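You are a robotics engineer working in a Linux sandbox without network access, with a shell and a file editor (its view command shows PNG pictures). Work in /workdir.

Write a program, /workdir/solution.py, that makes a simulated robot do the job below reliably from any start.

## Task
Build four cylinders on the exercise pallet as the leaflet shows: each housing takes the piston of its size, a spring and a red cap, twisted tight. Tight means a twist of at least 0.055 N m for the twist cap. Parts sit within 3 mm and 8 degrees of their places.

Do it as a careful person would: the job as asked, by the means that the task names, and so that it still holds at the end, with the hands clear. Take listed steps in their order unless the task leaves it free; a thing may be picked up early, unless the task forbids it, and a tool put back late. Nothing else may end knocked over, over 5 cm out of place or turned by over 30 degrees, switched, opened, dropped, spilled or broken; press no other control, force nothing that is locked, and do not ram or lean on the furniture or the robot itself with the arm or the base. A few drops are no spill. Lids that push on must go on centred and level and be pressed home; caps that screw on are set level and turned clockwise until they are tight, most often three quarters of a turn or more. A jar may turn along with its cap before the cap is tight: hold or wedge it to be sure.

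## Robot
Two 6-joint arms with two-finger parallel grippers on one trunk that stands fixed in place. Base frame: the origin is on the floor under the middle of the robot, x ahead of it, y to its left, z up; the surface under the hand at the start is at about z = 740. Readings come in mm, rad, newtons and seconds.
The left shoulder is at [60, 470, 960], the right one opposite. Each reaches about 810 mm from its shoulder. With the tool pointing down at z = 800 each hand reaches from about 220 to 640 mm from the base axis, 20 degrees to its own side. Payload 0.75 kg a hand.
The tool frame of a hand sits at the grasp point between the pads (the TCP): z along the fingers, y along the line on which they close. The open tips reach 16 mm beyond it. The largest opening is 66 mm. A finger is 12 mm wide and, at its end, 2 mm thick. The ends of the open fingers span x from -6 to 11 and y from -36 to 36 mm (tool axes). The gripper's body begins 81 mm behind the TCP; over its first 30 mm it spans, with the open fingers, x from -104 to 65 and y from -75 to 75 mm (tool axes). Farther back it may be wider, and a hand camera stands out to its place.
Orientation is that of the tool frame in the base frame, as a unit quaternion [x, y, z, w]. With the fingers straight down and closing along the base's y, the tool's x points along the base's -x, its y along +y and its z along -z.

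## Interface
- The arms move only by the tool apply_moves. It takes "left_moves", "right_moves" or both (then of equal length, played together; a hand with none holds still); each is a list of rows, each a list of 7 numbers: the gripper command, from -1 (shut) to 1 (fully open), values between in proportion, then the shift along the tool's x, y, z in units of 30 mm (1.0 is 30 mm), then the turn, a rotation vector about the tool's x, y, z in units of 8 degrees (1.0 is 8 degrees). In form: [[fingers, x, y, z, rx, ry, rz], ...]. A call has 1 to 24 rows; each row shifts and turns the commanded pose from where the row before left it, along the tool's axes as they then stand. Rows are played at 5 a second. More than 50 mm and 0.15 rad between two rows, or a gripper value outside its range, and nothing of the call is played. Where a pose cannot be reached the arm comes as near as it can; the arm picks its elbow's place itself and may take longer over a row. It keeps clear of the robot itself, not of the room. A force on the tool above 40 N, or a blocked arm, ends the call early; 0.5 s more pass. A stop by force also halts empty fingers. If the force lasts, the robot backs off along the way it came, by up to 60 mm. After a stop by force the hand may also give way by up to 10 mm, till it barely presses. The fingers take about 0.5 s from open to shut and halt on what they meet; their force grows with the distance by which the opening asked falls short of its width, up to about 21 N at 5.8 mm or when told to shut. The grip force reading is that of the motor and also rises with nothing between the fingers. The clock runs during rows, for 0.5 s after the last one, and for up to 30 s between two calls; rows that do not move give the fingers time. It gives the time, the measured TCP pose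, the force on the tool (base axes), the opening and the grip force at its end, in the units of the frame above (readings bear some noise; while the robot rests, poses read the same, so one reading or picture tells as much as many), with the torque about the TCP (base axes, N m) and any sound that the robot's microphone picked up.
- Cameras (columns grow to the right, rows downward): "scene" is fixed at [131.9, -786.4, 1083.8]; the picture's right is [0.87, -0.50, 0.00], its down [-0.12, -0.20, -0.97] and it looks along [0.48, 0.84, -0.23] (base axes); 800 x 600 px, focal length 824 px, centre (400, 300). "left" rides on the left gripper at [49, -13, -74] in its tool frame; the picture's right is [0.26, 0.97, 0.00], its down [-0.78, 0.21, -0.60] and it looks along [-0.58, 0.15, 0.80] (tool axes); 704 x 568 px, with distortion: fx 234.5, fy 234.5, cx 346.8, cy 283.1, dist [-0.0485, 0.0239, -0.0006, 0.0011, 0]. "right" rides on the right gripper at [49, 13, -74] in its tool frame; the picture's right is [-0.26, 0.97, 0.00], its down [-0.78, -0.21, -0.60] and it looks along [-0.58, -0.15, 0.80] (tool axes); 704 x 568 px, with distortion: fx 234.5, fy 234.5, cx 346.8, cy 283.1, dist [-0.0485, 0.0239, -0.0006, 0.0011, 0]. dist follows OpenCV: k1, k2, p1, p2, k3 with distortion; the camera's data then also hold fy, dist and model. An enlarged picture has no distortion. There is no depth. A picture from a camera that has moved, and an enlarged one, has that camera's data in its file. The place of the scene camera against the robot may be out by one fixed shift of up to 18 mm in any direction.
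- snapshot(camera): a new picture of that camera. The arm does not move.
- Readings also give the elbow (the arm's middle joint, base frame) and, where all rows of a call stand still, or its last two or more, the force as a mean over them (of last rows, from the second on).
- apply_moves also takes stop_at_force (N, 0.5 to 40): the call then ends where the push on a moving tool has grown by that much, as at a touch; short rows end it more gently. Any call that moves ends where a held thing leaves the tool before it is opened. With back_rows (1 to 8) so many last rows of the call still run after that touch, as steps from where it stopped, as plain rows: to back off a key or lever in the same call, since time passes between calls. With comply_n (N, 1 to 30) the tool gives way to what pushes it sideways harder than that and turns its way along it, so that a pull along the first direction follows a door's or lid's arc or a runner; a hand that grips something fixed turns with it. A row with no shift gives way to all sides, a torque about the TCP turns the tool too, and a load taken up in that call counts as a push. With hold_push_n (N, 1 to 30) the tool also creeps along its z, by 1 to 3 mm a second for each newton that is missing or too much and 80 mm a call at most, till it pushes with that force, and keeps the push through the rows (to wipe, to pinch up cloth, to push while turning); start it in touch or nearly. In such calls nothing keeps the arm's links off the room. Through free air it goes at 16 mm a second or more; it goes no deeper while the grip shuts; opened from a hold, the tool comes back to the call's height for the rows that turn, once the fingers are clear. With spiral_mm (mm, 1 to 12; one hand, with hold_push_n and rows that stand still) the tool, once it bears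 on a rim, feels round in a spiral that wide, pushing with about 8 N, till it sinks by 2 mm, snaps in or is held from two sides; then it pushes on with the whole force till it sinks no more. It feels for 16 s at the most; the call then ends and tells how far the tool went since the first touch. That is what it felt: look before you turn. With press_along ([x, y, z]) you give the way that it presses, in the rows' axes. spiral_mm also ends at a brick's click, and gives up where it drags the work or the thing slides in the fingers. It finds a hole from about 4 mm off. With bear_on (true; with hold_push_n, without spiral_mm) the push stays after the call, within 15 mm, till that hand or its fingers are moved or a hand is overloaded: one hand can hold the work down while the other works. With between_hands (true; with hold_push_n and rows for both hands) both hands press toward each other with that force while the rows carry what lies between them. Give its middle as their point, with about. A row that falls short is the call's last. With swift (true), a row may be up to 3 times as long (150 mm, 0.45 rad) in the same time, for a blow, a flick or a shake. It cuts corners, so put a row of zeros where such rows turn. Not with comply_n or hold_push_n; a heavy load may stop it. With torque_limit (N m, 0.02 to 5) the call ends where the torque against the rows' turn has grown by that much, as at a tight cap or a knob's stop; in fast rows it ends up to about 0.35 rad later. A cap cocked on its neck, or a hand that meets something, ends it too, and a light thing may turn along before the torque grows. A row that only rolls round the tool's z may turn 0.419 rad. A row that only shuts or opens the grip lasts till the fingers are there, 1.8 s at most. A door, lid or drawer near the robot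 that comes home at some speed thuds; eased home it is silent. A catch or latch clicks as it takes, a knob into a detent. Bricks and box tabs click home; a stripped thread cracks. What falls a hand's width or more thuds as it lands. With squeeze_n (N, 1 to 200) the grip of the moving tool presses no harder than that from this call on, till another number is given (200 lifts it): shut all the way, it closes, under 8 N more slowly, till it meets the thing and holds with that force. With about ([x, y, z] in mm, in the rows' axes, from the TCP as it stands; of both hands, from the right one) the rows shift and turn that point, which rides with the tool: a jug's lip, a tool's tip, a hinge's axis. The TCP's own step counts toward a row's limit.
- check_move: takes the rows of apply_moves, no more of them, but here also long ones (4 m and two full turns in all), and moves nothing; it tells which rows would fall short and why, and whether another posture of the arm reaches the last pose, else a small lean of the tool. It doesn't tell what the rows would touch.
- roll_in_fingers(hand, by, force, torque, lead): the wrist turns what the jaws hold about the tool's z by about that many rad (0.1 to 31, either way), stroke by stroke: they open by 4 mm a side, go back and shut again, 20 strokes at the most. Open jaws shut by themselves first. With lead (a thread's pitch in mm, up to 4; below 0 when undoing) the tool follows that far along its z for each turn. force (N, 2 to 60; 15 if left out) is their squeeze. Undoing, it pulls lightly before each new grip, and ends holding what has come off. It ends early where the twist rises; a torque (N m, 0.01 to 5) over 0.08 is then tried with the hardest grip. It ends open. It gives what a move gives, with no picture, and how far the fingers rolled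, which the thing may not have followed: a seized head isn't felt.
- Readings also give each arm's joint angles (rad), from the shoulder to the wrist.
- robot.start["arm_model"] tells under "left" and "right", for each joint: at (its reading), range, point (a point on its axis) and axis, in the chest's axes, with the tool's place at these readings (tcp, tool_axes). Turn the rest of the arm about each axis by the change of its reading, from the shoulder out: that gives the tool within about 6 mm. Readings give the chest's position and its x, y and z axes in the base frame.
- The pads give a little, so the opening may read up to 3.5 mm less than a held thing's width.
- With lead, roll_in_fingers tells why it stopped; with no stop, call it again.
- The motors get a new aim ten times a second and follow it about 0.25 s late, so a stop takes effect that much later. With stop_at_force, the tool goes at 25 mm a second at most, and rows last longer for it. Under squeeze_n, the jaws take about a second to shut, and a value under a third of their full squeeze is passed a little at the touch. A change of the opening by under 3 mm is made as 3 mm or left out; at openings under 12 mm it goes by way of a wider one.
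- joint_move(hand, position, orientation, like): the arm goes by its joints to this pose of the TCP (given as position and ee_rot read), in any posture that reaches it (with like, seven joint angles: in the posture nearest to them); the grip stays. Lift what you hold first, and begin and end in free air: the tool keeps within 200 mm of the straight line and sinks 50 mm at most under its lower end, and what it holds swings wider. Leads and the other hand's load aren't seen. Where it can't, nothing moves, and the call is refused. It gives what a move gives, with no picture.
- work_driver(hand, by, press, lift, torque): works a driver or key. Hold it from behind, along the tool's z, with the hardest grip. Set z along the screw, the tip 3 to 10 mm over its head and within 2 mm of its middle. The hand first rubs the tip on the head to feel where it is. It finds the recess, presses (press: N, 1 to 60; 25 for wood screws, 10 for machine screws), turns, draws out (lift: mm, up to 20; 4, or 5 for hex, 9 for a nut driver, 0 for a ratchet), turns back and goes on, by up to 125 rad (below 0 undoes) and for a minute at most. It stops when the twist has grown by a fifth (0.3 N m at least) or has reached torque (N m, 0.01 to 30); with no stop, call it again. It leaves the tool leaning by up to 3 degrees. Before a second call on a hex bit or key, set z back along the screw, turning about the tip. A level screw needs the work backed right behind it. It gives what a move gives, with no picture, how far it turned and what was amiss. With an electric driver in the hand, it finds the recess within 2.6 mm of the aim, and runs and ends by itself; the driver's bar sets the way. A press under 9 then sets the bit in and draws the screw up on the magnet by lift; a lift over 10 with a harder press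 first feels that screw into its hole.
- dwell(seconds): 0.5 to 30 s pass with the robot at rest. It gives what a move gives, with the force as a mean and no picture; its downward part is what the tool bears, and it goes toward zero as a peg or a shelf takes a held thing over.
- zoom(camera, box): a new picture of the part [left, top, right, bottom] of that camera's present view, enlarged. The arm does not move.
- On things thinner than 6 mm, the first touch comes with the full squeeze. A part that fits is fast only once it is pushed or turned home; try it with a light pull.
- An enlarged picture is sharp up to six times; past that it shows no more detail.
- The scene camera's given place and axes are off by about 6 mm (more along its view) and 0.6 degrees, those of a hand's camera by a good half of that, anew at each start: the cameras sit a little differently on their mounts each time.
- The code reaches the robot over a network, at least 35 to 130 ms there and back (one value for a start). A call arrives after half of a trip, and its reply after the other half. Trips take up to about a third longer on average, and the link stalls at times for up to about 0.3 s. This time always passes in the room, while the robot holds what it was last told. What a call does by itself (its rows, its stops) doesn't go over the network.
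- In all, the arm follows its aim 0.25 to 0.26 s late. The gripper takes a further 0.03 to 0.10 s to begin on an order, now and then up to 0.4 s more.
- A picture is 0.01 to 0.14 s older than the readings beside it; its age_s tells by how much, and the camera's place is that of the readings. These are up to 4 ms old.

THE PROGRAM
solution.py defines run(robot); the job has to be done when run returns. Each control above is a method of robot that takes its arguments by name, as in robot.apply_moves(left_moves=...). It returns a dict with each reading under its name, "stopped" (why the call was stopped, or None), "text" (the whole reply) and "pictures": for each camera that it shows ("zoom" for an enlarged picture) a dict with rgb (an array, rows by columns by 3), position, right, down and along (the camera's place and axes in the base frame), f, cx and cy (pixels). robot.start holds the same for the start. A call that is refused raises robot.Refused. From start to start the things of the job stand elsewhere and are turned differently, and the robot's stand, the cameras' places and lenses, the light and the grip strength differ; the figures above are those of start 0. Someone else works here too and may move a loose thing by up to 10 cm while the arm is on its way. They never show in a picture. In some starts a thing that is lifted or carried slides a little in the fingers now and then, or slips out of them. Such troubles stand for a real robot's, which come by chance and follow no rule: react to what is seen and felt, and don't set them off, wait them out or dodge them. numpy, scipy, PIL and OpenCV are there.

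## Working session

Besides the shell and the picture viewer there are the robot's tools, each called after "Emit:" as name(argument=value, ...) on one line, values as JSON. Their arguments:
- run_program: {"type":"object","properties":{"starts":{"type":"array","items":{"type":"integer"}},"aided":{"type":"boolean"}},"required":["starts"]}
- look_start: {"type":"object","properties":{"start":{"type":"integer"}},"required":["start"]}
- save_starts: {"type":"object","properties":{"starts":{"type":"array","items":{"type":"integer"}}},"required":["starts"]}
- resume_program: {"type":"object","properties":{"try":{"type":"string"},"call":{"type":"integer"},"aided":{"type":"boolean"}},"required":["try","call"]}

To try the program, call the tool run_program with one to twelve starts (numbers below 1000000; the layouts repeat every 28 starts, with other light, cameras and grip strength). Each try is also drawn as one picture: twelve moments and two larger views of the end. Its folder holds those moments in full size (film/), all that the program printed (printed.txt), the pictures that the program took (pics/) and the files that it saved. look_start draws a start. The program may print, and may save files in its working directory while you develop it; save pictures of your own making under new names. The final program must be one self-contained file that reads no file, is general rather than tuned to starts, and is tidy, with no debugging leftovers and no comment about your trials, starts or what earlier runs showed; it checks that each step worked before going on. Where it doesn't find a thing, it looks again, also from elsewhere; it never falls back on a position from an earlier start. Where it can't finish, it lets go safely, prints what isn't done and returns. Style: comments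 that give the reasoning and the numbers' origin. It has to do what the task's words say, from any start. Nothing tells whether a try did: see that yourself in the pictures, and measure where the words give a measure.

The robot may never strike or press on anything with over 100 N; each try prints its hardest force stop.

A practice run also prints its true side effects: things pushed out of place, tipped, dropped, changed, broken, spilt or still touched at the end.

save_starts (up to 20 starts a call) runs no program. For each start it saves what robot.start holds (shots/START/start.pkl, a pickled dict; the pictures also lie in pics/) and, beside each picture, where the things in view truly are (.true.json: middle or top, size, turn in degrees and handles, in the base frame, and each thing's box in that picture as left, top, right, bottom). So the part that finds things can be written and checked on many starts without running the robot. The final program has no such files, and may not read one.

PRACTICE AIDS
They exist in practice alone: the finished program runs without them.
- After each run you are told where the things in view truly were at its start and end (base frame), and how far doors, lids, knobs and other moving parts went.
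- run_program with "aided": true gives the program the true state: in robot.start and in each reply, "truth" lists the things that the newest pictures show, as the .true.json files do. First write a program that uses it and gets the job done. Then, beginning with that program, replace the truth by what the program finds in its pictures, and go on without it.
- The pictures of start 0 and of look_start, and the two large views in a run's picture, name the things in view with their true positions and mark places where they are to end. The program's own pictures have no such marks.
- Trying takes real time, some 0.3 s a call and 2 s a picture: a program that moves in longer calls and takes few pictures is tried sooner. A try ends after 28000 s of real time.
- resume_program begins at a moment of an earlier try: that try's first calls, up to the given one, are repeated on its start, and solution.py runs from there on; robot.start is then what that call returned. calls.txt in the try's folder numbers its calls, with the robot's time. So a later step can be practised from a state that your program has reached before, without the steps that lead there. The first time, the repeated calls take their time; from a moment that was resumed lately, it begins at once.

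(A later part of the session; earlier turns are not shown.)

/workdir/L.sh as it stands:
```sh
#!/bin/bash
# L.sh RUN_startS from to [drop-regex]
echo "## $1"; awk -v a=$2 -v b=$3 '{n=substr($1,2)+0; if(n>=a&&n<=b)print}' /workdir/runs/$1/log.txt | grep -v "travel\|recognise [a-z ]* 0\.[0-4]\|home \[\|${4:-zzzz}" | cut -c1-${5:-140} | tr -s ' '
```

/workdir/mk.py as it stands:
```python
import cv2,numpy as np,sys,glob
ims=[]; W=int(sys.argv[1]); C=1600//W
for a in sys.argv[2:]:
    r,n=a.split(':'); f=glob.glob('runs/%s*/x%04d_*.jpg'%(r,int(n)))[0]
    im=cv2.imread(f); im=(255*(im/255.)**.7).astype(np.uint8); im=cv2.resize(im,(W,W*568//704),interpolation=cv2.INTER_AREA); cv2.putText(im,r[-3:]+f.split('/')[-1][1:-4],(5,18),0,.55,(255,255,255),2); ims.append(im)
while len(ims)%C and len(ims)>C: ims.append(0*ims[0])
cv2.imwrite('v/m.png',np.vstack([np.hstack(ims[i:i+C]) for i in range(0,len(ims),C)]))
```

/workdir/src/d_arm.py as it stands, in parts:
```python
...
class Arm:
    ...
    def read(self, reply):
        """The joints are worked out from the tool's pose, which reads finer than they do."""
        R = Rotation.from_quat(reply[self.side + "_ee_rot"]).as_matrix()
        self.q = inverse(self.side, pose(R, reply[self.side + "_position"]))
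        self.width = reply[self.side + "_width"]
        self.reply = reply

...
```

```bash
cd /workdir && cat t64.py; python3 t64.py 2 060 | cut -c1-200 | head -64
```

```text
import re,glob,sys
for f in sum((sorted(glob.glob(f'runs/{r}_*/log.txt')) for r in sys.argv[2:]),[]):
    low=[];step=None
    for l in open(f):
        if '=====' in l: w=l.split(); step=w[2]; pocket=w[3][0]+w[4][0]
        if ' held ' in l and 'pitch' in l: pitch=l.split('pitch')[1].split()[0][:2]
        if ' lower ' in l: low.append(','.join('%.1f'%float(x) for x in re.findall(r'-?\d+\.\d*',l.split('lower')[1])))
        if '  down ' in l and low:
            if step==sys.argv[1]: print(f[14:17],l.split()[0],pocket,pitch,' '.join(low))
            low=[]
280 #353 fl 20 -2.0,-0.5,29.8,0.0 -2.3,-0.0,28.4,0.6 -1.4,-0.2,25.9,0.1 -0.0,0.1,25.8,2.0 1.9,0.4,25.4,3.7 2.6,0.4,24.7,4.9 3.2,0.5,22.2,4.4
280 #395 fr 29 -2.0,0.0,30.0,0.0 -2.0,0.2,28.9,0.9 -1.7,0.4,26.0,-0.0 0.4,0.3,26.2,2.2 0.6,0.3,25.9,3.9 2.3,0.4,25.8,5.8
280 #407 fr 29 -1.5,0.1,30.2,0.0 -1.7,0.3,29.3,1.1 -1.6,0.3,26.6,0.4 0.6,0.2,27.0,2.8 1.3,0.1,27.0,4.8 3.4,0.1,27.1,6.8
280 #419 fr 28 -1.8,-0.5,30.0,0.0 -0.7,-0.7,28.6,0.6 -1.2,-0.3,26.3,0.3 0.8,-0.2,26.1,2.1 1.4,0.5,25.9,3.9 1.6,0.5,19.6,-0.5
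280 #504 nl 20 -2.1,-1.1,30.6,0.0 -1.8,-1.2,28.7,0.2 -1.3,0.6,27.2,0.6 -0.7,0.4,25.8,1.2 0.8,0.3,25.8,3.3 2.5,0.5,25.5,5.0
280 #518 nl 20 -1.8,-0.8,29.1,0.0 -1.1,-0.3,27.6,0.5 0.1,-0.0,26.7,1.6 0.7,-0.0,25.3,2.2 1.4,0.0,25.0,3.9 2.9,0.1,25.1,6.0
280 #529 nl 20 -1.6,-0.4,29.4,0.0 -0.4,-0.4,27.9,0.5 0.2,-0.1,26.5,1.1 1.1,-0.2,26.0,2.7 1.3,-0.0,23.4,2.1
280 #562 nr 20 -1.5,0.1,29.5,0.0 -0.1,0.2,29.2,1.6 0.6,0.7,27.9,2.4 0.5,0.9,25.6,2.1 -0.3,0.8,21.9,0.4 -0.3,0.8,20.4,0.2
281 #371 fl 19 -0.9,0.2,29.6,0.0 -0.3,0.4,28.5,0.9 -0.1,0.3,26.8,1.2 0.1,0.3,25.2,1.6 0.1,0.3,23.1,1.5 0.4,0.3,21.7,2.1
281 #403 fr 30 -1.6,-1.3,30.4,0.0 -1.6,-0.5,28.4,-0.0 -1.5,-0.2,27.6,1.2 -1.2,-0.5,26.0,1.6 0.5,-0.2,24.4,0.3 1.0,-0.3,21.3,-0.8 1.1,-0.2,21.3,0.2 1.1,-0.1,20.3,0.2
281 #431 nl 20 -1.2,-0.3,29.9,0.0 -0.9,-0.3,30.1,2.1 -1.5,-0.4,26.0,0.1 -0.8,-0.2,23.5,-0.4 -0.4,-0.0,21.3,-0.6 0.3,0.4,20.3,-0.6
281 #460 nr 20 -1.6,-0.2,29.8,0.0 -1.1,0.1,26.8,-1.0 -0.2,0.1,25.2,-0.6 0.1,0.1,23.0,-0.8 0.6,0.1,21.2,-0.6 1.0,0.4,19.7,-1.1
282 #382 fl 35 -2.0,0.0,30.3,0.0 -1.9,0.1,28.7,0.4 -0.5,0.4,25.8,-0.5 0.5,0.4,25.8,1.5 1.8,0.5,25.9,3.6 2.2,0.4,25.7,5.4
282 #396 fl 35 -1.4,-1.2,29.1,0.0 -1.8,-0.4,27.7,0.6 -1.5,-0.2,25.9,0.8 0.2,-0.3,22.5,-0.6 2.0,-0.0,22.3,1.2 1.9,-0.1,20.7,1.4
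282 #425 fr 25 -2.7,-0.2,28.6,0.0 -2.4,-0.4,26.1,-0.5 0.5,-0.4,25.7,1.0 0.2,-0.2,23.3,0.7 0.8,-0.1,21.2,0.6 1.3,-0.1,21.4,1.8
282 #454 nl 20 -1.1,0.1,28.9,0.0 -1.0,0.1,27.4,0.5 -0.7,0.3,26.5,1.6 1.0,0.3,24.7,0.1 1.7,0.3,22.9,0.3 1.2,0.3,20.3,-0.3
282 #556 nr 44 -1.4,-0.1,29.3,0.0 -1.2,0.1,28.4,1.1 -0.5,0.4,26.0,0.7 0.5,0.8,25.8,2.5 0.8,0.4,25.6,4.3 0.4,0.5,19.6,0.3
283 #452 fl 19 -1.5,-1.0,30.8,0.0 -1.9,-0.6,28.3,-0.5 -1.9,0.2,26.0,-0.8 -0.0,0.3,25.9,1.1 1.0,0.3,24.3,1.5 1.5,0.5,22.3,1.5
283 #482 fr 29 -1.0,-0.8,30.1,0.0 -0.9,-1.0,27.8,-0.3 -0.3,0.6,27.4,1.3 -0.6,0.7,25.3,1.2 -0.6,0.7,21.6,-0.5 0.3,0.9,20.3,-0.8
283 #517 nl 25 -1.0,-1.4,30.3,0.0 -0.5,-0.1,29.8,1.5 -1.2,0.1,25.9,-0.3 -0.3,0.7,25.7,1.4 1.7,1.1,25.2,3.0 1.8,1.0,20.6,0.4
283 #550 nr 44 -1.3,-0.6,29.6,0.0 -1.6,-0.5,28.4,0.8 -1.4,0.6,26.3,0.7 1.3,0.9,26.1,2.5 1.0,1.2,21.0,-0.6 0.9,1.3,20.1,-0.5
284 #377 fl 20 -1.6,-0.6,29.9,0.0 -1.6,-0.2,28.1,0.2 -1.2,0.1,25.9,-0.0 0.2,0.4,25.4,1.5 1.2,0.4,25.3,3.4 1.5,0.3,23.1,3.2
284 #405 fr 30 -0.9,-0.2,30.7,0.0 -1.1,-0.1,29.2,0.5 -1.4,0.2,26.4,-0.3 1.4,0.3,26.4,1.7 1.7,0.5,26.2,3.5 1.4,0.8,20.8,0.1
284 #505 nl 44 -2.4,-0.6,29.7,0.0 -2.4,-0.5,28.4,0.7 -2.5,-0.2,25.9,0.2 -0.2,-0.1,25.7,2.0 0.3,-0.6,25.4,3.6 1.6,-0.0,25.3,5.6
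284 #519 nl 44 -2.6,-1.0,29.4,0.0 -3.0,-0.8,27.6,0.2 -2.2,-0.5,25.8,0.4 0.3,-0.2,26.0,2.7 0.2,-0.1,22.5,1.1 0.1,-0.1,19.7,0.3
284 #551 nr 20 -1.3,-1.4,29.6,0.0 -0.7,-1.3,29.5,1.9 -0.8,0.2,26.0,0.4 0.6,0.1,25.9,2.3 1.8,0.4,25.9,4.3 1.8,0.4,22.4,2.9
286 #600 fl 14 -1.4,-0.3,29.1,0.0 -1.0,-0.1,28.1,1.0 0.2,-0.4,25.7,0.6 0.3,-0.2,25.2,2.1 0.6,-0.1,23.6,2.5
286 #660 fr 24 -2.0,-1.2,29.0,0.0 -1.7,-0.6,28.2,1.2 -1.9,-0.4,26.3,1.3 1.7,-0.3,25.9,2.9 2.7,-0.3,25.6,4.6 1.7,-0.1,20.7,1.7
286 #778 nl 44 -1.4,-0.6,30.1,0.0 -1.0,0.0,29.4,1.3 -1.5,0.2,26.4,0.2 1.3,0.8,26.4,2.3 1.5,0.8,26.3,4.2 1.6,0.7,20.9,0.7
286 #851 nr 19 -2.6,-0.6,30.7,0.0 -2.2,-0.4,29.4,0.7 -1.7,-0.3,26.6,-0.1 0.2,-0.4,25.8,1.1 1.5,-0.2,25.6,2.9 2.5,0.1,25.8,5.1
286 #865 nr 19 -1.1,-0.2,29.1,0.0 -1.0,-0.1,28.3,1.2 -0.8,-0.2,27.4,2.3 0.3,-0.1,26.1,1.3 1.8,0.2,25.9,3.1 1.3,0.2,23.1,2.3
287 #522 fl 19 -1.2,-1.2,30.2,0.0 -1.0,-1.0,29.6,1.5 -0.4,0.3,28.5,2.3 -0.0,0.4,25.0,0.8 0.3,0.2,23.5,1.3 -0.1,0.5,19.0,-1.2
287 #556 fr 30 -1.2,-0.0,30.6,0.0 -1.0,0.4,27.8,-0.8 -1.1,0.4,25.9,-0.7 -0.2,0.6,22.7,-1.9 0.2,0.6,21.0,-1.6 0.8,0.6,20.3,-1.3
287 #624 nl 25 -1.7,-1.0,30.2,0.0 -1.7,-0.6,28.9,0.7 -1.7,-0.5,25.8,-0.4 2.8,-0.2,26.0,1.8 2.8,-0.2,25.9,3.7 1.8,0.2,20.7,0.5
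287 #656 nr 20 -1.5,-1.1,30.2,0.0 -1.3,-0.3,27.4,-0.8 -0.3,-0.1,27.2,1.0 -0.7,-0.2,24.0,-0.2 -0.1,-0.2,22.5,0.3 0.6,0.1,20.6,0.3
288 #406 fl 19 -1.4,-1.0,30.4,0.0 -1.0,-0.5,27.6,-0.7 -1.2,0.5,26.2,-0.1 0.4,0.2,25.7,1.3 1.5,0.4,25.6,3.2 0.6,0.3,19.6,-0.8
288 #447 fr 30 -1.5,0.1,29.1,0.0 -1.6,0.1,27.1,0.1 -1.2,-0.2,26.2,1.1 1.5,0.7,26.4,3.4 0.7,0.7,22.4,1.3 0.5,0.8,19.6,0.4
288 #475 nl 25 -1.4,-0.8,29.4,0.0 -1.7,0.2,28.0,0.6 -1.5,0.3,25.8,0.3 0.6,0.3,25.6,2.2 2.9,-0.1,25.5,4.1 1.4,0.0,19.5,0.1
288 #566 nr 20 -2.2,-0.3,29.4,0.0 -1.1,-0.2,28.7,1.3 -0.9,-0.2,27.2,1.9 0.9,-0.2,26.2,1.2 1.6,-0.2,26.1,3.0 1.8,-0.3,23.4,2.3
289 #327 fl 35 -2.0,-1.2,29.8,0.0 -1.5,-0.1,28.5,0.7 -1.3,-0.2,26.1,0.3 1.0,-0.1,25.8,2.0 1.6,0.5,25.7,3.9 3.2,0.3,25.5,5.7
289 #341 fl 33 -1.9,0.2,29.4,0.0 -1.1,0.3,28.1,0.7 -0.1,0.1,26.2,0.8 -0.5,0.1,24.7,1.3 0.1,0.3,21.6,0.2 1.0,0.3,21.0,0.7 0.9,0.3,20.0,0.7
289 #372 fr 29 -1.3,-0.7,29.8,0.0 -1.3,-0.5,28.7,0.9 -1.2,-0.2,26.2,0.4 -0.3,-0.0,26.0,2.2 0.4,0.0,25.9,4.1 1.2,-0.0,23.8,4.0 0.2,0.8,16.5,-1.3
289 #401 nl 20 -1.3,-1.2,29.2,0.0 -1.5,-0.5,28.0,0.8 -1.5,-0.1,26.3,1.1 -0.0,0.4,24.1,0.9 -0.2,0.2,21.5,0.3 0.4,0.3,20.2,0.0
289 #447 nr 20 -1.8,-1.2,29.2,0.0 -1.1,-0.6,28.1,0.9 -1.0,-0.2,25.8,0.6 -0.5,-0.2,22.9,-0.3 -0.3,0.1,21.0,-0.2 0.2,0.0,19.9,-0.3
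290 #364 fl 19 -2.2,-0.7,28.8,0.0 -1.2,-0.7,29.5,2.7 -1.1,-0.4,26.5,1.7 0.3,-0.3,25.8,1.3 0.6,-0.1,24.6,2.1 0.8,0.2,23.3,2.8
290 #452 fr 34 -2.6,-0.6,30.3,0.0 -1.5,-0.6,30.0,1.7 -0.2,-0.3,29.5,3.1 0.5,-0.3,29.2,4.9 1.8,-0.8,28.6,6.3
290 #499 fr 30 -1.6,-0.8,29.0,0.0 -1.6,0.3,26.3,-0.6 -0.8,0.1,25.5,0.6 0.3,0.1,25.8,2.8 1.6,0.1,25.6,4.6 2.8,0.0,25.4,6.4
290 #513 fr 20 -1.4,-0.3,29.6,0.0 -1.4,-0.1,28.2,0.6 -0.2,-0.0,28.4,2.8 0.5,0.1,28.2,4.7 -0.1,0.2,23.2,1.6
290 #671 nl 15 -1.3,-0.7,29.5,0.0 -0.9,-0.8,28.3,0.8 -0.1,0.1,26.3,0.7 -0.4,0.3,23.2,-0.3 0.4,0.2,23.0,1.5 0.6,1.0,20.5,1.0
290 #748 nr 20 -1.3,-0.7,29.0,0.0 -0.6,0.4,27.3,0.3 -0.4,0.3,26.0,1.0 -0.2,0.3,24.1,1.1 0.3,0.8,22.4,1.4 0.7,0.7,19.6,0.5
291 #493 fl 20 -1.7,-0.7,30.3,0.0 -1.9,-0.2,27.8,-0.6 -1.6,-0.1,26.1,-0.3 0.4,0.3,25.9,1.5 0.9,0.4,25.9,3.5 3.0,0.3,25.3,5.0
291 #505 fl 18 -2.7,-0.3,29.6,0.0 -2.5,0.1,27.9,0.3 -2.5,0.1,25.7,0.1 0.4,0.8,25.9,2.3 1.1,0.8,25.7,4.2 2.5,0.7,25.5,6.0
291 #518 fl 15 -2.4,-0.2,29.7,0.0 -1.4,0.1,28.4,0.7 -1.2,0.1,25.7,-0.0 -0.9,0.5,25.4,1.6 1.4,0.4,25.5,2.1 2.3,0.4,25.4,4.0 2.5,0.4,25.2,5.8
291 #530 fl 15 -2.0,-0.2,29.2,0.0 -2.0,-0.1,26.8,-0.4 0.2,-0.1,25.3,0.1 0.8,0.0,23.0,-0.2 0.8,0.3,21.3,0.1 0.5,0.3,20.2,0.0
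291 #564 fr 30 -2.4,-0.3,29.5,0.0 -1.1,-0.5,28.2,0.7 -0.9,-0.4,28.3,2.8 -0.8,-0.1,25.8,0.6 0.4,0.1,24.5,1.3 -0.2,0.2,21.2,-0.1 0.4,0.4,20.1,-0.1
291 #597 nl 20 -2.1,-0.3,29.6,0.0 -1.9,0.2,28.3,0.7 -2.2,-0.0,26.1,0.4 -0.2,-0.1,25.7,2.1 1.2,-0.3,22.1,0.5 1.1,-0.2,21.7,1.7
291 #644 nr 10 -2.3,-0.8,29.0,0.0 -1.9,0.4,27.5,0.5 -1.3,0.4,26.3,1.3 0.6,0.1,24.9,1.9 0.6,-0.1,23.0,1.9
```

```bash
cd /workdir && python3 t64.py 3 060 | cut -c1-170 > /tmp/o.txt; python3 - <<'EOF'
import re,glob
res={}
for f in sorted(glob.glob('/workdir/runs/060_*/log.txt')):
    L=open(f).read().split('\n')
    for i,l in enumerate(L):
        if '  down ' in l:
            nxt=[m for m in L[i:i+30] if 'seated? red cap' in m or ' lower ' in m]
            if nxt: res[(f.split('start')[1][:3],l.split()[0])]=(' '.join(l.split('tilt')[1].split()), 't'+nxt[0].split()[-1] if 'seated' in nxt[0] else 'miss')
for l in open('/tmp/o.txt'):
    w=l.split(); print(*w[:4],*w[4:][-4:],*res.get((w[0],w[1]),''))
EOF
```

```text
280 #611 fl 29 -3.2,-0.4,26.0,2.1 -1.1,0.3,25.5,1.9 0.5,0.5,25.1,1.8 0.9,0.6,23.7,2.4 [ 2.3 -0.1] t0.61
280 #670 fr 39 -3.0,0.6,25.3,-0.1 -0.3,0.5,23.3,-0.1 0.5,0.8,23.9,1.5 0.6,0.8,23.9,2.8 [0.7 0.3] t0.70
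280 #737 nl 30 -2.6,0.5,25.2,0.4 -0.4,0.7,23.5,0.7 -0.2,0.6,23.2,1.4 1.7,0.8,23.6,2.8 [2. 0.6] t4.79
280 #766 nl 15 -1.3,-0.4,26.0,1.4 0.8,-0.5,25.8,1.4 1.1,-0.5,25.7,3.4 1.1,0.2,23.1,2.8 [ 2.3 -0.2] t0.08
280 #825 nr 20 0.6,0.4,23.6,0.4 1.3,0.4,23.3,1.1 1.3,0.4,23.3,2.1 1.3,0.4,23.0,2.8 [1.4 0.5] t0.14
281 #509 fl 22 -3.0,-0.8,25.6,-0.8 -2.1,-0.4,26.0,1.6 -0.6,-0.2,24.3,0.2 -0.0,-0.2,22.1,-0.3 [0.3 0.4] t0.46
281 #581 fr 39 -1.9,-0.1,25.4,1.4 -0.3,0.5,23.9,0.2 -0.2,0.6,23.9,1.5 -0.1,0.6,23.8,2.6 [0.9 0.2] t0.46
281 #671 nl 27 -2.8,0.0,26.0,-0.0 -2.1,-0.1,25.3,1.3 -0.2,-0.3,23.5,1.5 -0.1,-0.3,23.6,2.6 [-0.3 0.1] t2.25
281 #729 nr 20 -2.3,-0.5,27.9,2.0 -2.5,-0.3,25.0,1.1 0.0,-0.2,23.4,1.4 1.8,0.0,24.6,3.6 [1.9 0.1] t0.23
282 #602 fl 24 -2.7,0.2,26.8,1.1 -2.7,0.3,24.3,0.6 0.3,0.3,23.8,1.9 0.4,0.3,23.8,3.1 [2.3 0.3] t0.72
282 #660 fr 39 -2.6,-0.4,25.2,1.5 -0.6,-0.1,24.7,1.2 0.1,-0.1,23.3,1.8 0.2,0.0,23.3,2.8 [0.3 0.2] t4.17
282 #711 fr 35 -1.5,-0.0,24.8,1.8 0.7,-0.0,23.4,0.7 0.8,-0.0,23.4,1.7 1.8,-0.1,24.1,3.4 [ 1.2 -0.1] t0.60
282 #766 nl 27 -2.8,-0.2,26.6,-0.0 -1.8,-0.3,25.1,0.5 0.2,-0.2,24.2,1.6 0.1,1.1,22.3,1.3 [-0.5 0.6] t0.40
282 #835 nr 19 -2.7,-0.0,29.0,0.0 -1.8,0.4,27.1,0.1 -1.8,0.4,24.8,-0.2 0.1,0.5,22.4,-0.6 [1.7 0.4] t0.07
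283 #600 fl 23 -0.3,-0.4,24.8,2.5 -0.1,0.7,23.1,1.1 -0.0,0.8,23.0,2.0 0.6,0.8,22.1,2.1 [1.1 0.3] t0.57
283 #659 fr 40 -2.6,-0.4,27.2,1.6 -0.4,-0.5,26.1,0.8 0.7,-0.3,24.6,1.3 0.9,-0.2,24.3,3.0 [1.4 0.1] t0.55
283 #738 nl 28 -2.6,0.3,26.7,-0.5 -2.2,0.5,25.0,-0.2 -0.3,0.4,24.3,1.1 -0.3,0.5,22.0,0.5 [ 0.7 -0.3] t0.27
283 #797 nr 20 -1.7,0.6,25.2,0.9 1.5,0.8,23.5,1.2 1.7,0.8,23.5,2.2 1.9,0.9,23.5,3.2 [1.2 0.4] t0.05
284 #598 fl 24 -2.5,-0.6,27.1,0.8 -2.2,-0.3,26.9,2.6 -1.3,-0.3,24.7,0.7 0.2,-0.2,24.3,2.3 [2.3 0.6] t0.34
284 #655 fr 38 -0.7,0.2,24.7,2.2 0.7,1.2,25.0,2.9 0.8,1.1,25.0,4.9 2.6,1.5,25.5,7.4 [1.7 0.5] t0.61
284 #711 nl 30 -2.1,-0.6,25.2,0.1 -0.4,0.2,23.5,0.5 0.9,0.7,23.7,1.6 1.1,0.6,23.7,2.7 [2.2 0.2] t0.44
284 #788 nr 20 -2.5,0.3,25.5,0.3 -1.3,0.0,25.3,2.1 0.8,0.3,23.3,0.4 0.8,0.3,23.0,1.1 [ 1.7 -0.2] t0.24
286 #913 fl 23 -1.1,-0.1,27.0,0.1 -0.8,0.0,25.1,0.2 -0.7,0.2,24.4,1.5 0.8,0.1,22.1,1.0 [1. 0.4] t0.42
286 #985 fr 40 -1.5,-0.4,26.9,1.8 -0.2,-0.2,24.7,-0.1 0.1,-0.1,24.4,1.6 1.3,0.0,24.2,3.2 [ 1.4 -0. ] t0.42
286 #1042 nl 30 -2.0,-0.2,24.7,-0.1 0.6,-0.5,23.6,0.7 0.7,-0.4,23.6,1.7 2.1,0.3,23.5,2.6 [1.9 0.2] t3.93
286 #1070 nl 25 -1.8,0.7,26.2,1.0 -1.0,0.7,25.3,2.1 1.5,0.8,24.5,1.6 1.8,0.7,22.5,1.5 [0.8 0.3] t0.06
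286 #1127 nr 19 -2.8,-0.8,27.7,1.2 -2.2,0.3,24.7,0.2 -0.7,0.1,24.4,1.9 -0.4,0.3,22.6,1.9 [1.8 0.3] t0.15
287 #703 fl 23 -2.9,0.3,28.3,1.9 -2.9,0.4,27.0,2.6 -1.6,0.2,24.5,0.4 0.5,0.2,22.0,-0.2 [1. 0.] t0.38
287 #759 fr 39 -2.1,0.5,26.6,0.3 -1.8,0.4,25.3,1.0 0.2,0.5,24.4,2.2 0.6,0.4,24.1,3.7 [1. 0.2] t0.52
287 #815 nl 34 -2.3,0.5,26.3,0.3 -1.4,0.4,24.7,0.7 0.1,1.1,23.3,1.2 0.5,1.0,23.4,2.3 [1.4 0.5] t0.51
287 #870 nr 20 -2.6,-1.0,26.2,0.8 -0.8,-0.8,24.8,1.4 0.3,-0.7,23.9,0.9 0.6,0.2,22.6,0.9 [ 2. -0.2] t0.30
288 #612 fl 24 -3.0,-0.5,26.5,0.4 -2.8,-0.5,24.4,0.3 -1.1,-0.4,23.2,0.9 -0.3,-0.1,21.9,0.6 [2.6 0.4] t0.96
289 #494 fl 24 -1.7,0.3,26.7,0.6 -1.1,0.4,26.2,2.1 -0.2,0.4,24.4,0.6 0.6,0.5,22.3,0.3 [2.6 0. ] t0.69
289 #556 fr 34 -1.2,-0.4,24.7,0.3 0.3,-0.2,23.6,1.2 0.3,-0.1,23.6,2.2 0.4,-0.1,23.5,3.1 [1.4 0.3] t0.61
289 #612 nl 30 -2.6,-0.2,24.7,0.2 0.2,-0.3,23.2,0.7 0.8,-0.1,23.2,1.7 0.9,-0.1,23.1,2.6 [1.8 0.3] t0.41
289 #672 nr 19 -2.3,0.8,25.5,-0.1 -1.8,0.8,25.3,1.7 0.4,0.7,24.6,1.3 0.0,0.7,22.7,1.4 [1.4 0.2] t0.26
290 #794 fl 23 -1.6,0.8,25.5,0.2 -0.4,0.6,25.5,2.2 -0.1,0.8,24.4,1.4 0.5,0.4,22.1,0.9 [ 0.7 -0.2] t0.49
290 #851 fr 37 -1.7,-0.4,25.9,-0.9 -1.7,-0.3,25.4,0.6 -1.3,-0.3,23.5,0.7 1.2,-0.0,24.1,2.3 [0.1 0.6] t0.37
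290 #909 nl 28 -3.4,-0.3,28.0,1.9 -3.4,0.1,24.9,0.8 -0.8,0.0,24.7,2.6 1.2,-0.0,22.2,0.4 [ 1.1 -0.2] t0.40
290 #995 nr 20 -1.9,-0.5,25.8,-0.6 -0.3,-0.2,25.9,1.5 0.0,-0.2,23.0,-1.1 0.0,-0.2,22.9,-0.2 [1.9 0.1] t0.16
291 #687 fl 24 -3.5,-0.7,28.2,0.0 -3.4,-0.9,26.3,0.1 -2.9,-0.5,24.8,0.6 -0.7,-0.3,24.4,2.2 [1.9 0. ] t1.62
291 #745 fr 42 -0.2,0.2,25.0,1.7 1.7,0.0,25.1,2.1 2.3,0.2,25.1,4.1 2.8,0.1,25.3,6.3 [1.7 0.1] miss
291 #757 fr 43 -1.7,-0.2,25.2,0.8 0.8,-0.1,24.9,2.5 1.7,-0.5,25.1,4.7 2.0,-0.5,25.2,6.8 [1.5 0. ] miss
291 #769 fr 48 -1.4,-0.0,25.8,-0.0 -0.7,-0.2,25.6,1.8 0.6,-0.2,26.1,2.6 2.2,-0.3,27.1,5.6 [4.6 0.5] t0.42
291 #857 nl 35 -2.0,-0.3,25.0,0.5 -0.4,-0.1,23.6,1.1 1.2,0.5,23.5,2.0 1.3,0.5,23.6,3.1 [1.5 0.4] t0.27
291 #913 nr 20 -0.2,0.3,23.9,0.4 0.3,0.1,23.4,1.2 0.7,0.2,23.1,1.9 1.1,0.1,22.9,2.7 [1.4 0.2] t4.46
291 #940 nr 15 -1.7,-0.7,28.5,2.0 -2.4,0.3,25.5,0.9 -1.9,0.3,25.2,2.7 1.3,0.5,24.7,2.5 [ 1.8 -0. ] miss
291 #952 nr 15 -1.4,0.1,26.7,1.9 0.6,-0.0,24.8,0.3 0.8,0.3,23.0,0.5 1.0,0.4,22.6,1.1 [1.4 0.1] t0.11
```

```bash
cd /workdir && python3 - <<'EOF'
import re,glob
for f in sorted(glob.glob('/workdir/runs/060_*/log.txt')):
    out=[];rel=None;step=''
    for l in open(f):
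        if '=====' in l:
            if out: print(f.split('start')[1][:3],step,' '.join(out),rel)
            w=l.split(); step=w[3][0]+w[4][0] if w[2]!='end' else ''; out=[]
        if 'REL' in l and not 'z[8[3-9]' in l: rel=int(l.split('REL')[1])
        if ' twist ' in l:
            felt=[float(x) for x in re.findall(r'-?\d+\.\d*',l[l.rindex('['):])]
            out.append('%s%s R%s F%.0f %s'%(l.split()[2][0],l.split()[4][:2],rel,float(l.split(' F ')[1].split()[0]),','.join('%.0f'%x for x in felt)) if not out else '| R%s %s'%(rel,','.join('%.0f'%x for x in felt)))
        if 'STOPPED' in l and 'force' in l: out.append('STOP')
EOF
./L.sh 060_start281 520 540 "housing \[" | cut -c1-150; ./L.sh 060_start289 510 522 "housing \[" | cut -c1-150;
```

```text
280 fl l30 R115 F25 6,5,5,7 | R70 18,18,9,16 | R70 17,7,6,9 70
280 fr r45 R144 F26 6,6,7,2 | R98 19,12,6,8 | R98 22,8,7,9 | R99 20,14,5,11 98
280 nl l15 R46 F22 -1,5,2,14 | R0 12,16,22,13 | R1 14,20,18,11 1
280 nr r20 R240 F23 6,3,3,13 | R195 14,18,7,9 | R196 15,24,12,14 196
281 fl l30 R325 F22 2,6,4,9 STOP | R280 12,12,13,12 | R280 18,9,6,5 281
281 fr r45 R322 F24 8,3,7,18 | R277 21,-4,12,16 | R277 18,8,2,17 | R277 20,7,4,-5 | R278 19,8,6,7 | R278 16,-9,7,4 277
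281 nl r35 R354 F24 4,6,2,7 | R313 13,12,8,4 | R310 11,9,7,12 310
281 nr r20 R112 F22 0,3,1,10 | R67 16,11,1,19 | R67 12,12,3,9 67
282 fl l30 R264 F24 2,8,7,10 | R220 18,14,9,14 | R220 14,19,12,11 219
282 fr r45 R246 F24 6,-2,7,16 | R201 16,18,10,13 | R200 17,6,13,14 200
282 nl r35 R155 F24 6,4,8,4 | R112 14,12,10,3 | R110 18,1,12,6 | R110 16,16,14,12 110
282 nr r20 R70 F24 0,-3,2,12 | R25 21,11,12,12 | R25 17,19,11,6 25
283 fl l30 R44 F22 0,5,4,6 | R0 18,8,11,17 | R359 18,22,12,14 359
283 fr r45 R5 F26 8,4,9,7 | R321 22,10,14,16 | R321 23,11,8,13 320
283 nl l15 R348 F20 -1,3,6,14 | R304 15,19,15,16 | R304 16,22,20,14 304
283 nr r20 R130 F23 1,0,5,11 | R85 15,8,14,14 | R86 12,16,12,15 86
284 fl l25 R120 F23 7,7,4,9 | R74 17,19,10,3 | R75 18,16,7,10 75
284 fr r45 R318 F24 10,3,11,16 | R274 19,19,9,14 | R274 16,17,8,14 273
284 nl r35 R346 F25 3,9,6,11 | R306 13,19,14,14 | R301 22,22,12,8 302
284 nr r20 R298 F23 4,8,10,15 | R253 18,13,11,16 | R253 22,13,10,12 253
286 fl l30 R254 F23 -0,-0,2,3 | R209 16,13,5,6 STOP | R209 8,10,8,12 209
286 fr r45 R36 F27 5,-4,4,10 | R351 17,8,8,16 | R351 16,11,11,17 352
286 nl l15 R20 F23 -2,2,3,13 | R335 8,18,9,13 | R336 14,17,16,10 335
286 nr r20 R249 F23 -3,-2,1,7 | R204 12,14,6,10 | R204 13,14,2,7 204
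287 fl l30 R61 F23 -1,-0,4,5 | R16 10,9,8,11 | R16 11,5,9,2 16
287 fr r45 R162 F26 7,-2,7,8 | R119 18,15,9,11 | R116 14,11,8,18 116
287 nl r40 R174 F24 -5,1,7,10 | R131 19,14,5,9 | R129 16,9,9,11 130
287 nr r25 R139 F23 2,5,5,4 | R94 11,15,14,4 | R94 11,9,11,11 94
288 fl l30 R220 F24 4,5,4,14 | R175 6,10,5,6 | R175 15,13,2,5 | R175 20,15,10,10 176
289 fl l30 R281 F24 3,3,7,14 | R237 3,13,19,6 | R237 18,19,8,10 237
289 fr r40 R39 F25 6,2,6,10 | R355 21,9,8,14 | R354 18,8,12,11 354
289 nl r35 R187 F24 6,-2,5,6 | R144 14,11,9,12 | R142 16,10,12,11 143
289 nr r20 R224 F21 4,0,3,9 | R178 13,14,13,17 | R179 16,14,9,7 179
290 fl l30 R133 F24 -1,3,0,6 | R88 14,11,10,11 | R88 10,8,6,3 88
290 fr r45 R237 F26 8,2,7,11 | R192 22,9,9,14 | R192 20,10,6,10 192
290 nl r35 R22 F25 8,6,6,8 | R339 12,10,12,10 | R337 16,11,7,13 | R337 15,6,11,12 | R337 13,18,8,8 | R337 16,10,5,11 337
290 nr r20 R341 F22 -1,2,1,4 | R296 17,8,6,10 | R296 20,6,5,9 296
291 fl l30 R201 F22 8,2,4,14 | R156 18,18,7,3 | R156 15,17,13,11 156
291 fr r45 R351 F25 4,1,11,5 | R305 20,9,-2,20 | R305 22,5,3,17 | R305 18,8,6,18 | R305 15,8,3,17 | R306 15,8,10,16 305
291 nl r35 R6 F23 -0,-3,3,8 | R321 18,8,2,10 | R321 12,5,8,11 321
291 nr r20 R306 F23 -5,-3,1,11 | R261 10,16,1,4 | R261 12,12,8,9 260
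## 060_start281
#521 twist left lean 30.00 drift [-0.6 0.5 -2.7] F 22.00 [2.5 6.2 4. 9.4]
#524 TRUE housing[576 67] t0 z[789 814] cap[576 67] t0 z[810 818] yaw 26 REL 281
#524 seated? red cap True 0.88 [-1. -1.2 -0.3] tilt 0.38
#531 STOPPED stopped in row 3 (left hand): the force on the tool passed its limit at 40 N (the readings are from after the stop); the comman
#531 MISHAP stopped in row 3 (left hand): the force on the tool passed its limit at 40 N (the readings are from after the stop); the command
#535 TRUE housing[576 69] t0 z[789 814] cap[576 69] t0 z[810 818] yaw 12 REL 280
#535 seated? red cap True 0.89 [ 0. -0.3 -0.4] tilt 0.36
## 060_start289
#515 twist left lean 30.00 drift [-3.1 1.3 -2.4] F 24.90 [ 3.1 13.3 18.6 6.1]
#517 LAG left 36.95 0.07
#517 MISHAP the arm fell short
#521 TRUE housing[577 68] t0 z[789 814] cap[577 68] t0 z[810 818] yaw -28 REL 237
#521 seated? red cap True 0.82 [ 0.9 -1.3 1.3] tilt 0.95
```

```bash
cd /workdir && grep "^#50[5-9]\|^#51[0-9]\|^#52[01]" runs/060_start289/log.txt | cut -c1-170; sed -n 514,520p runs/060_start289/calls.txt; python3 - <<'EOF'
import re,glob
for f in sorted(glob.glob('/workdir/runs/060_*/log.txt')):
    out=[];yaw=None;step='';s=''
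    for l in open(f):
        if '=====' in l:
            if out: out.append(yaw); s+=' %s '%step+','.join(str((b-a+180)%360-180) for a,b in zip(out,out[1:]))
            w=l.split(); step=w[3][0]+w[4][0] if w[2]!='end' else ''; out=[]
        if 'REL' in l: yaw=int(l.split('yaw')[1].split()[0])
        if ' twist ' in l: out.append(yaw)
    print(f.split('start')[1][:3],s)
EOF
```

```text
#505   twist left lean 30.00 drift [-1.7  1.2 -1.7] F 23.70 [ 3.1  3.1  6.9 13.7]
#506   travel left [563.1  68.3 843.3] lift 0 rows 12 q [-0.8  0.8  1.   0.4  0.8 -0.6]
#508       TRUE housing[575  68] t0 z[789 814] cap[575  68] t0 z[810 818] yaw -20 REL 237
#508  seated? red cap True 0.88 [-1.  -1.2 -0.1] tilt 0.57
#510     home [-0.2 -0.5 -0.5]
#515   twist left lean 30.00 drift [-3.1  1.3 -2.4] F 24.90 [ 3.1 13.3 18.6  6.1]
#516   travel left [561.8  68.4 843.3] lift 0 rows 12 q [-0.8  0.8  1.   0.4  0.8 -0.6]
#517 LAG left 36.95 0.07
#517 MISHAP the arm fell short
#519   travel left [561.8  68.4 843.3] lift 0 rows 3 q [-0.8  0.8  1.   0.4  0.8 -0.6]
#521       TRUE housing[577  68] t0 z[789 814] cap[577  68] t0 z[810 818] yaw -28 REL 237
#521  seated? red cap True 0.82 [ 0.9 -1.3  1.3] tilt 0.95
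514 773.3 s apply_moves
515 774.5 s apply_moves
516 776.6 s apply_moves
517 780.0 s apply_moves
518 781.4 s apply_moves
519 782.3 s joint_move
520 783.8 s apply_moves
280  fl -2,-6,-10 fr -1,-16,-12,-11 nl -2,-28,-34 nr -3,-17,-19
281  fl -17,-6,-7 fr -2,-13,-12,-16,-13,-11 nl -2,-8,-8 nr -2,-11,-12
282  fl -3,-14,-11 fr -3,-14,-18 nl -1,-11,-11,-10 nr -2,-12,-12
283  fl -3,-9,-11 fr -3,-19,-17 nl -4,-38,-32 nr -2,-9,-15
284  fl -1,-14,-10 fr -3,-17,-10 nl -2,-8,-15 nr -3,-14,-10
285 
286  fl -1,-18,-5 fr -4,-15,-15 nl -2,-24,-14 nr -2,-9,-9
287  fl -3,-12,-10 fr -2,-12,-9 nl -3,-10,-9 nr -2,-12,-7
288  fl -2,-6,-6,-7
289  fl -3,-8,-9 fr -3,-8,-9 nl -2,-7,-18 nr -2,-10,-8
290  fl -2,-8,-7 fr -2,-13,-8 nl -2,-8,-8,-10,-10,-7 nr -2,-8,-11
291  fl -3,-14,-16 fr -2,-16,-18,-21,-17,-16 nl -2,-10,-14 nr -2,-13,-23
```

```bash
cd /workdir && cat > t79.py <<'EOF'
import re,glob,sys,numpy as np
np.set_printoptions(precision=1,suppress=True,linewidth=200)
for r in sys.argv[1:]:
  D={}
  for f in sorted(glob.glob(f'runs/{r}_*/log.txt')):
    first=False;step=None
    for l in open(f):
        if '=====' in l: step=l.split()[2]
        if ' shut ' in l: first=True
        if 'CHAOS' in l: first=False
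        if ' held ' in l and 'slid' in l and first:
            first=False; v=[float(x) for x in re.findall(r'-?\d+\.\d*',l.split('slid')[1])]; D.setdefault(step,[]).append(v[:4])
  for k,v in D.items():
    v=np.array(v); print(r,k,len(v),'x',np.percentile(v[:,0],[0,10,50,90,100]),'z',np.percentile(v[:,2],[0,10,50,90,100]),'swing',np.percentile(v[:,3],[50,90,100]))
EOF
python3 t79.py 054 060; for s in 287:180:190 288:148:197 290:296:304; do IFS=: read a b c <<< $s; ./L.sh 060_start$a $b $c "housing \[\|lower\|held\|shut" | grep "##\|brass\|spring" | cut -c1-110; done
```

```text
054 0 45 x [-1.7 -1.3 -0.4  0.8  1.6] z [-0.8 -0.6  0.2  0.6  2.5] swing [0.3 1.1 2.8]
054 1 62 x [-2.3 -1.1 -0.4  1.1  6.7] z [-1.9 -0.5  0.   0.7  4. ] swing [ 1.2  2.  13. ]
054 2 54 x [-1.6 -1.1 -0.3  0.3  0.5] z [-0.4 -0.2  0.   0.4  1.8] swing [0.3 0.8 1.7]
054 3 66 x [-5.1 -2.  -1.   0.   0.2] z [-2.9 -0.5 -0.   0.8  1.5] swing [0.9 3.6 5.5]
060 0 47 x [-2.9 -1.6 -0.6  1.2  1.6] z [-2.4 -0.6  0.1  0.5  2.9] swing [0.3 1.  2.9]
060 1 69 x [-2.1 -1.6 -0.4  1.1  2.5] z [-2.1 -0.5  0.   0.6  2.8] swing [ 1.2  1.9 10.1]
060 2 66 x [-2.  -0.6 -0.1  0.4  2.2] z [-0.6 -0.1  0.1  0.5  2.3] swing [0.4 0.8 0.9]
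060 3 58 x [-2.4 -1.8 -0.9 -0.1  0.2] z [-2.1 -0.5 -0.   0.5  1. ] swing [0.8 1.8 4.8]
## 060_start287
#186 recognise brass piston 0.78 [692.9 290.5 745.7] tilt 101.07 low 739.13 tint 0.98
#188 watch brass piston 0.44 moved [-0.3 -2. -0.5] tilt 100.89 low 739.51
#188 MISHAP the brass piston is not where it was
## 060_start288
#150 recognise brass piston 0.73 [690.8 364.3 746.3] tilt 97.43 low 739.74 tint 0.99
#152 watch brass piston 0.49 moved [-1.1 0.3 2.3] tilt 99.95 low 742.64
#155 watch brass piston 0.44 moved [-2. -0.8 1.7] tilt 100.71 low 742.60
#155 MISHAP the brass piston is not where it was
#160 recognise brass piston 0.73 [690.8 364.4 746.7] tilt 97.45 low 740.11 tint 0.99
#163 recognise brass piston 0.74 [690.8 364.4 746.6] tilt 97.49 low 740.04 tint 0.99
#166 watch brass piston 0.62 moved [-0.7 0.1 0.3] tilt 99.65 low 740.63
#169 watch brass piston 0.68 moved [-0.5 -0. 0.6] tilt 99.41 low 741.21
#172 CHAOS drop brass piston [503.4 101. 848.2]
#179 recognise brass piston 0.63 [482.2 151.4 744.6] tilt 93.34 low 737.46 tint 1.00
#183 recognise brass piston 0.69 [480.5 151.5 751.4] tilt 101.03 low 744.82 tint 1.00
#186 watch brass piston 0.60 moved [ 1.4 -0.1 -4.8] tilt 98.57 low 740.06
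#196 watch brass piston 0.16 moved [ 1.4 -9.3 -7. ] tilt 98.25 low 733.02
#196 MISHAP the brass piston is not where it was
## 060_start290
#299 recognise black spring 0.86 [ 486.9 -192.6 757.2] tilt 0.21 low 748.43 tint 1.00
#300 recognise black spring 0.83 [ 440. -256.3 748.7] tilt 0.36 low 739.97 tint 1.00
#302 watch black spring 0.08 moved [-11. 6.2 -10.9] tilt 21.41 low 735.68
#302 MISHAP the black spring is not where it was
```

```bash
cd /workdir && python3 mk.py 400 060_start287:188 060_start288:152 060_start288:155 060_start288:196 060_start290:302 060_start285:114 060_start285:234 060_start288:700 2>&1 | tail -1; ./L.sh 060_start285 80 130 | cut -c1-120 | head -24;  ./L.sh 060_start288 675 740 "housing\|TRUE" | cut -c1-120 | head -30
```

```text
IndexError: list index out of range
## 060_start285
#80 CHAOS drop silver housing [559.5 282.2 835.3]
#82 MISHAP chaos: the held thing left the tool
#102 recognise silver housing 0.52 [473. 148.4 727.2] tilt 72.33 low 704.37 tint 0.94
#110 recognise silver housing 0.56 [714.1 185.7 770.9] tilt 80.35 low 749.11 tint 0.96
#114 GONE silver housing [714.1 185.7 770.9]
#122 recognise silver housing 0.50 [743.3 73.4 769.4] tilt 86.00 low 748.71 tint 0.48
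#128 recognise silver housing 0.54 [715. 248.8 765.6] tilt 86.93 low 745.00 tint 0.91
#129 recognise silver housing 0.50 [719.4 171.7 763.8] tilt 79.14 low 741.84 tint 0.62
## 060_start288
#675 MISHAP chaos: the held thing left the tool
#679 seated? red cap False 0.33 [-0. -1.1 -1.9] tilt 0.48
#681 seated? red cap False 0.38 [ 0.9 -0.7 -4.7] tilt 3.45
#682 astray 0.56 [10.5 6.5 14.6] tilt 169.62
#682 grasp right cost 33.90 lean 48.00 pitch 142.23 way [ 0.3 0.6 -1. ] span 40 open 56
#684 watch red cap 0.47 moved [ 0.1 -4.1 3.9] tilt 158.01 low 792.17
#684 grasp right cost 33.85 lean 48.00 pitch 153.17 way [ 0.2 0.3 -1. ] span 40 open 56
#686 watch red cap 0.47 moved [-3.9 -0.6 2.1] tilt 163.19 low 795.91
#686 grasp right cost 28.10 lean 48.00 pitch 148.40 way [ 0.2 0.3 -1. ] span 40 open 56
#688 watch red cap 0.54 moved [ 3.7 2.1 -2.3] tilt 158.54 low 792.20
#692 watch red cap 0.00 moved [-2.2 -1. 0.3] tilt 158.54 low 792.54
#692 MISHAP the red cap is not where it was
#696 seated? red cap False 0.34 [ 1.5 1.7 -5.3] tilt 2.73
#698 seated? red cap False 0.38 [ 1.1 -0.6 -4.9] tilt 3.43
#699 astray 0.62 [11.5 6.8 13.5] tilt 169.03
#699 MISHAP no way to grasp the red cap
#702 seated? red cap False 0.34 [ 3.1 2.7 -4.2] tilt 3.05
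#704 seated? red cap False 0.39 [ 1. -0.7 -4.6] tilt 3.53
#705 astray 0.59 [ 8.5 5.2 17.1] tilt 171.12
#705 grasp right cost 27.94 lean 48.00 pitch 139.02 way [ 0.3 0.6 -1. ] span 40 open 56
#707 watch red cap 0.46 moved [-5.5 -0.4 2.9] tilt 171.82 low 798.09
#707 grasp right cost 27.69 lean 48.00 pitch 127.64 way [ 0.3 0.6 -1. ] span 40 open 56
#709 watch red cap 0.57 moved [ 20.7 22.2 -10.5] tilt 156.38 low 782.74
#709 MISHAP no way to grasp the red cap
#713 seated? red cap False 0.33 [ 1.2 1.2 -4.7] tilt 2.98
#715 seated? red cap False 0.38 [ 1.1 -0.7 -4.6] tilt 3.53
#716 astray 0.70 [17. 8.1 2.9] tilt 8.81
#716 MISHAP no way to grasp the red cap
#719 seated? red cap False 0.36 [ 1.6 1.5 -5.4] tilt 2.69
```

```bash
cd /workdir && ls runs/060_start285/*scan.jpg | head -5 | xargs -n1 basename | tr '\n' ' '; n=$(ls runs/060_start285/*scan.jpg | awk -F'/x' '{print $2+0}' | awk '$1>82' | head -1); python3 mk.py 400 060_start287:188 060_start288:152 060_start288:155 060_start288:196 060_start290:302 060_start285:110 060_start285:$n 060_start288:699
```

```text
x0038_scan.jpg x0043_scan.jpg x0048_scan.jpg x0065_scan.jpg x0070_scan.jpg 
```

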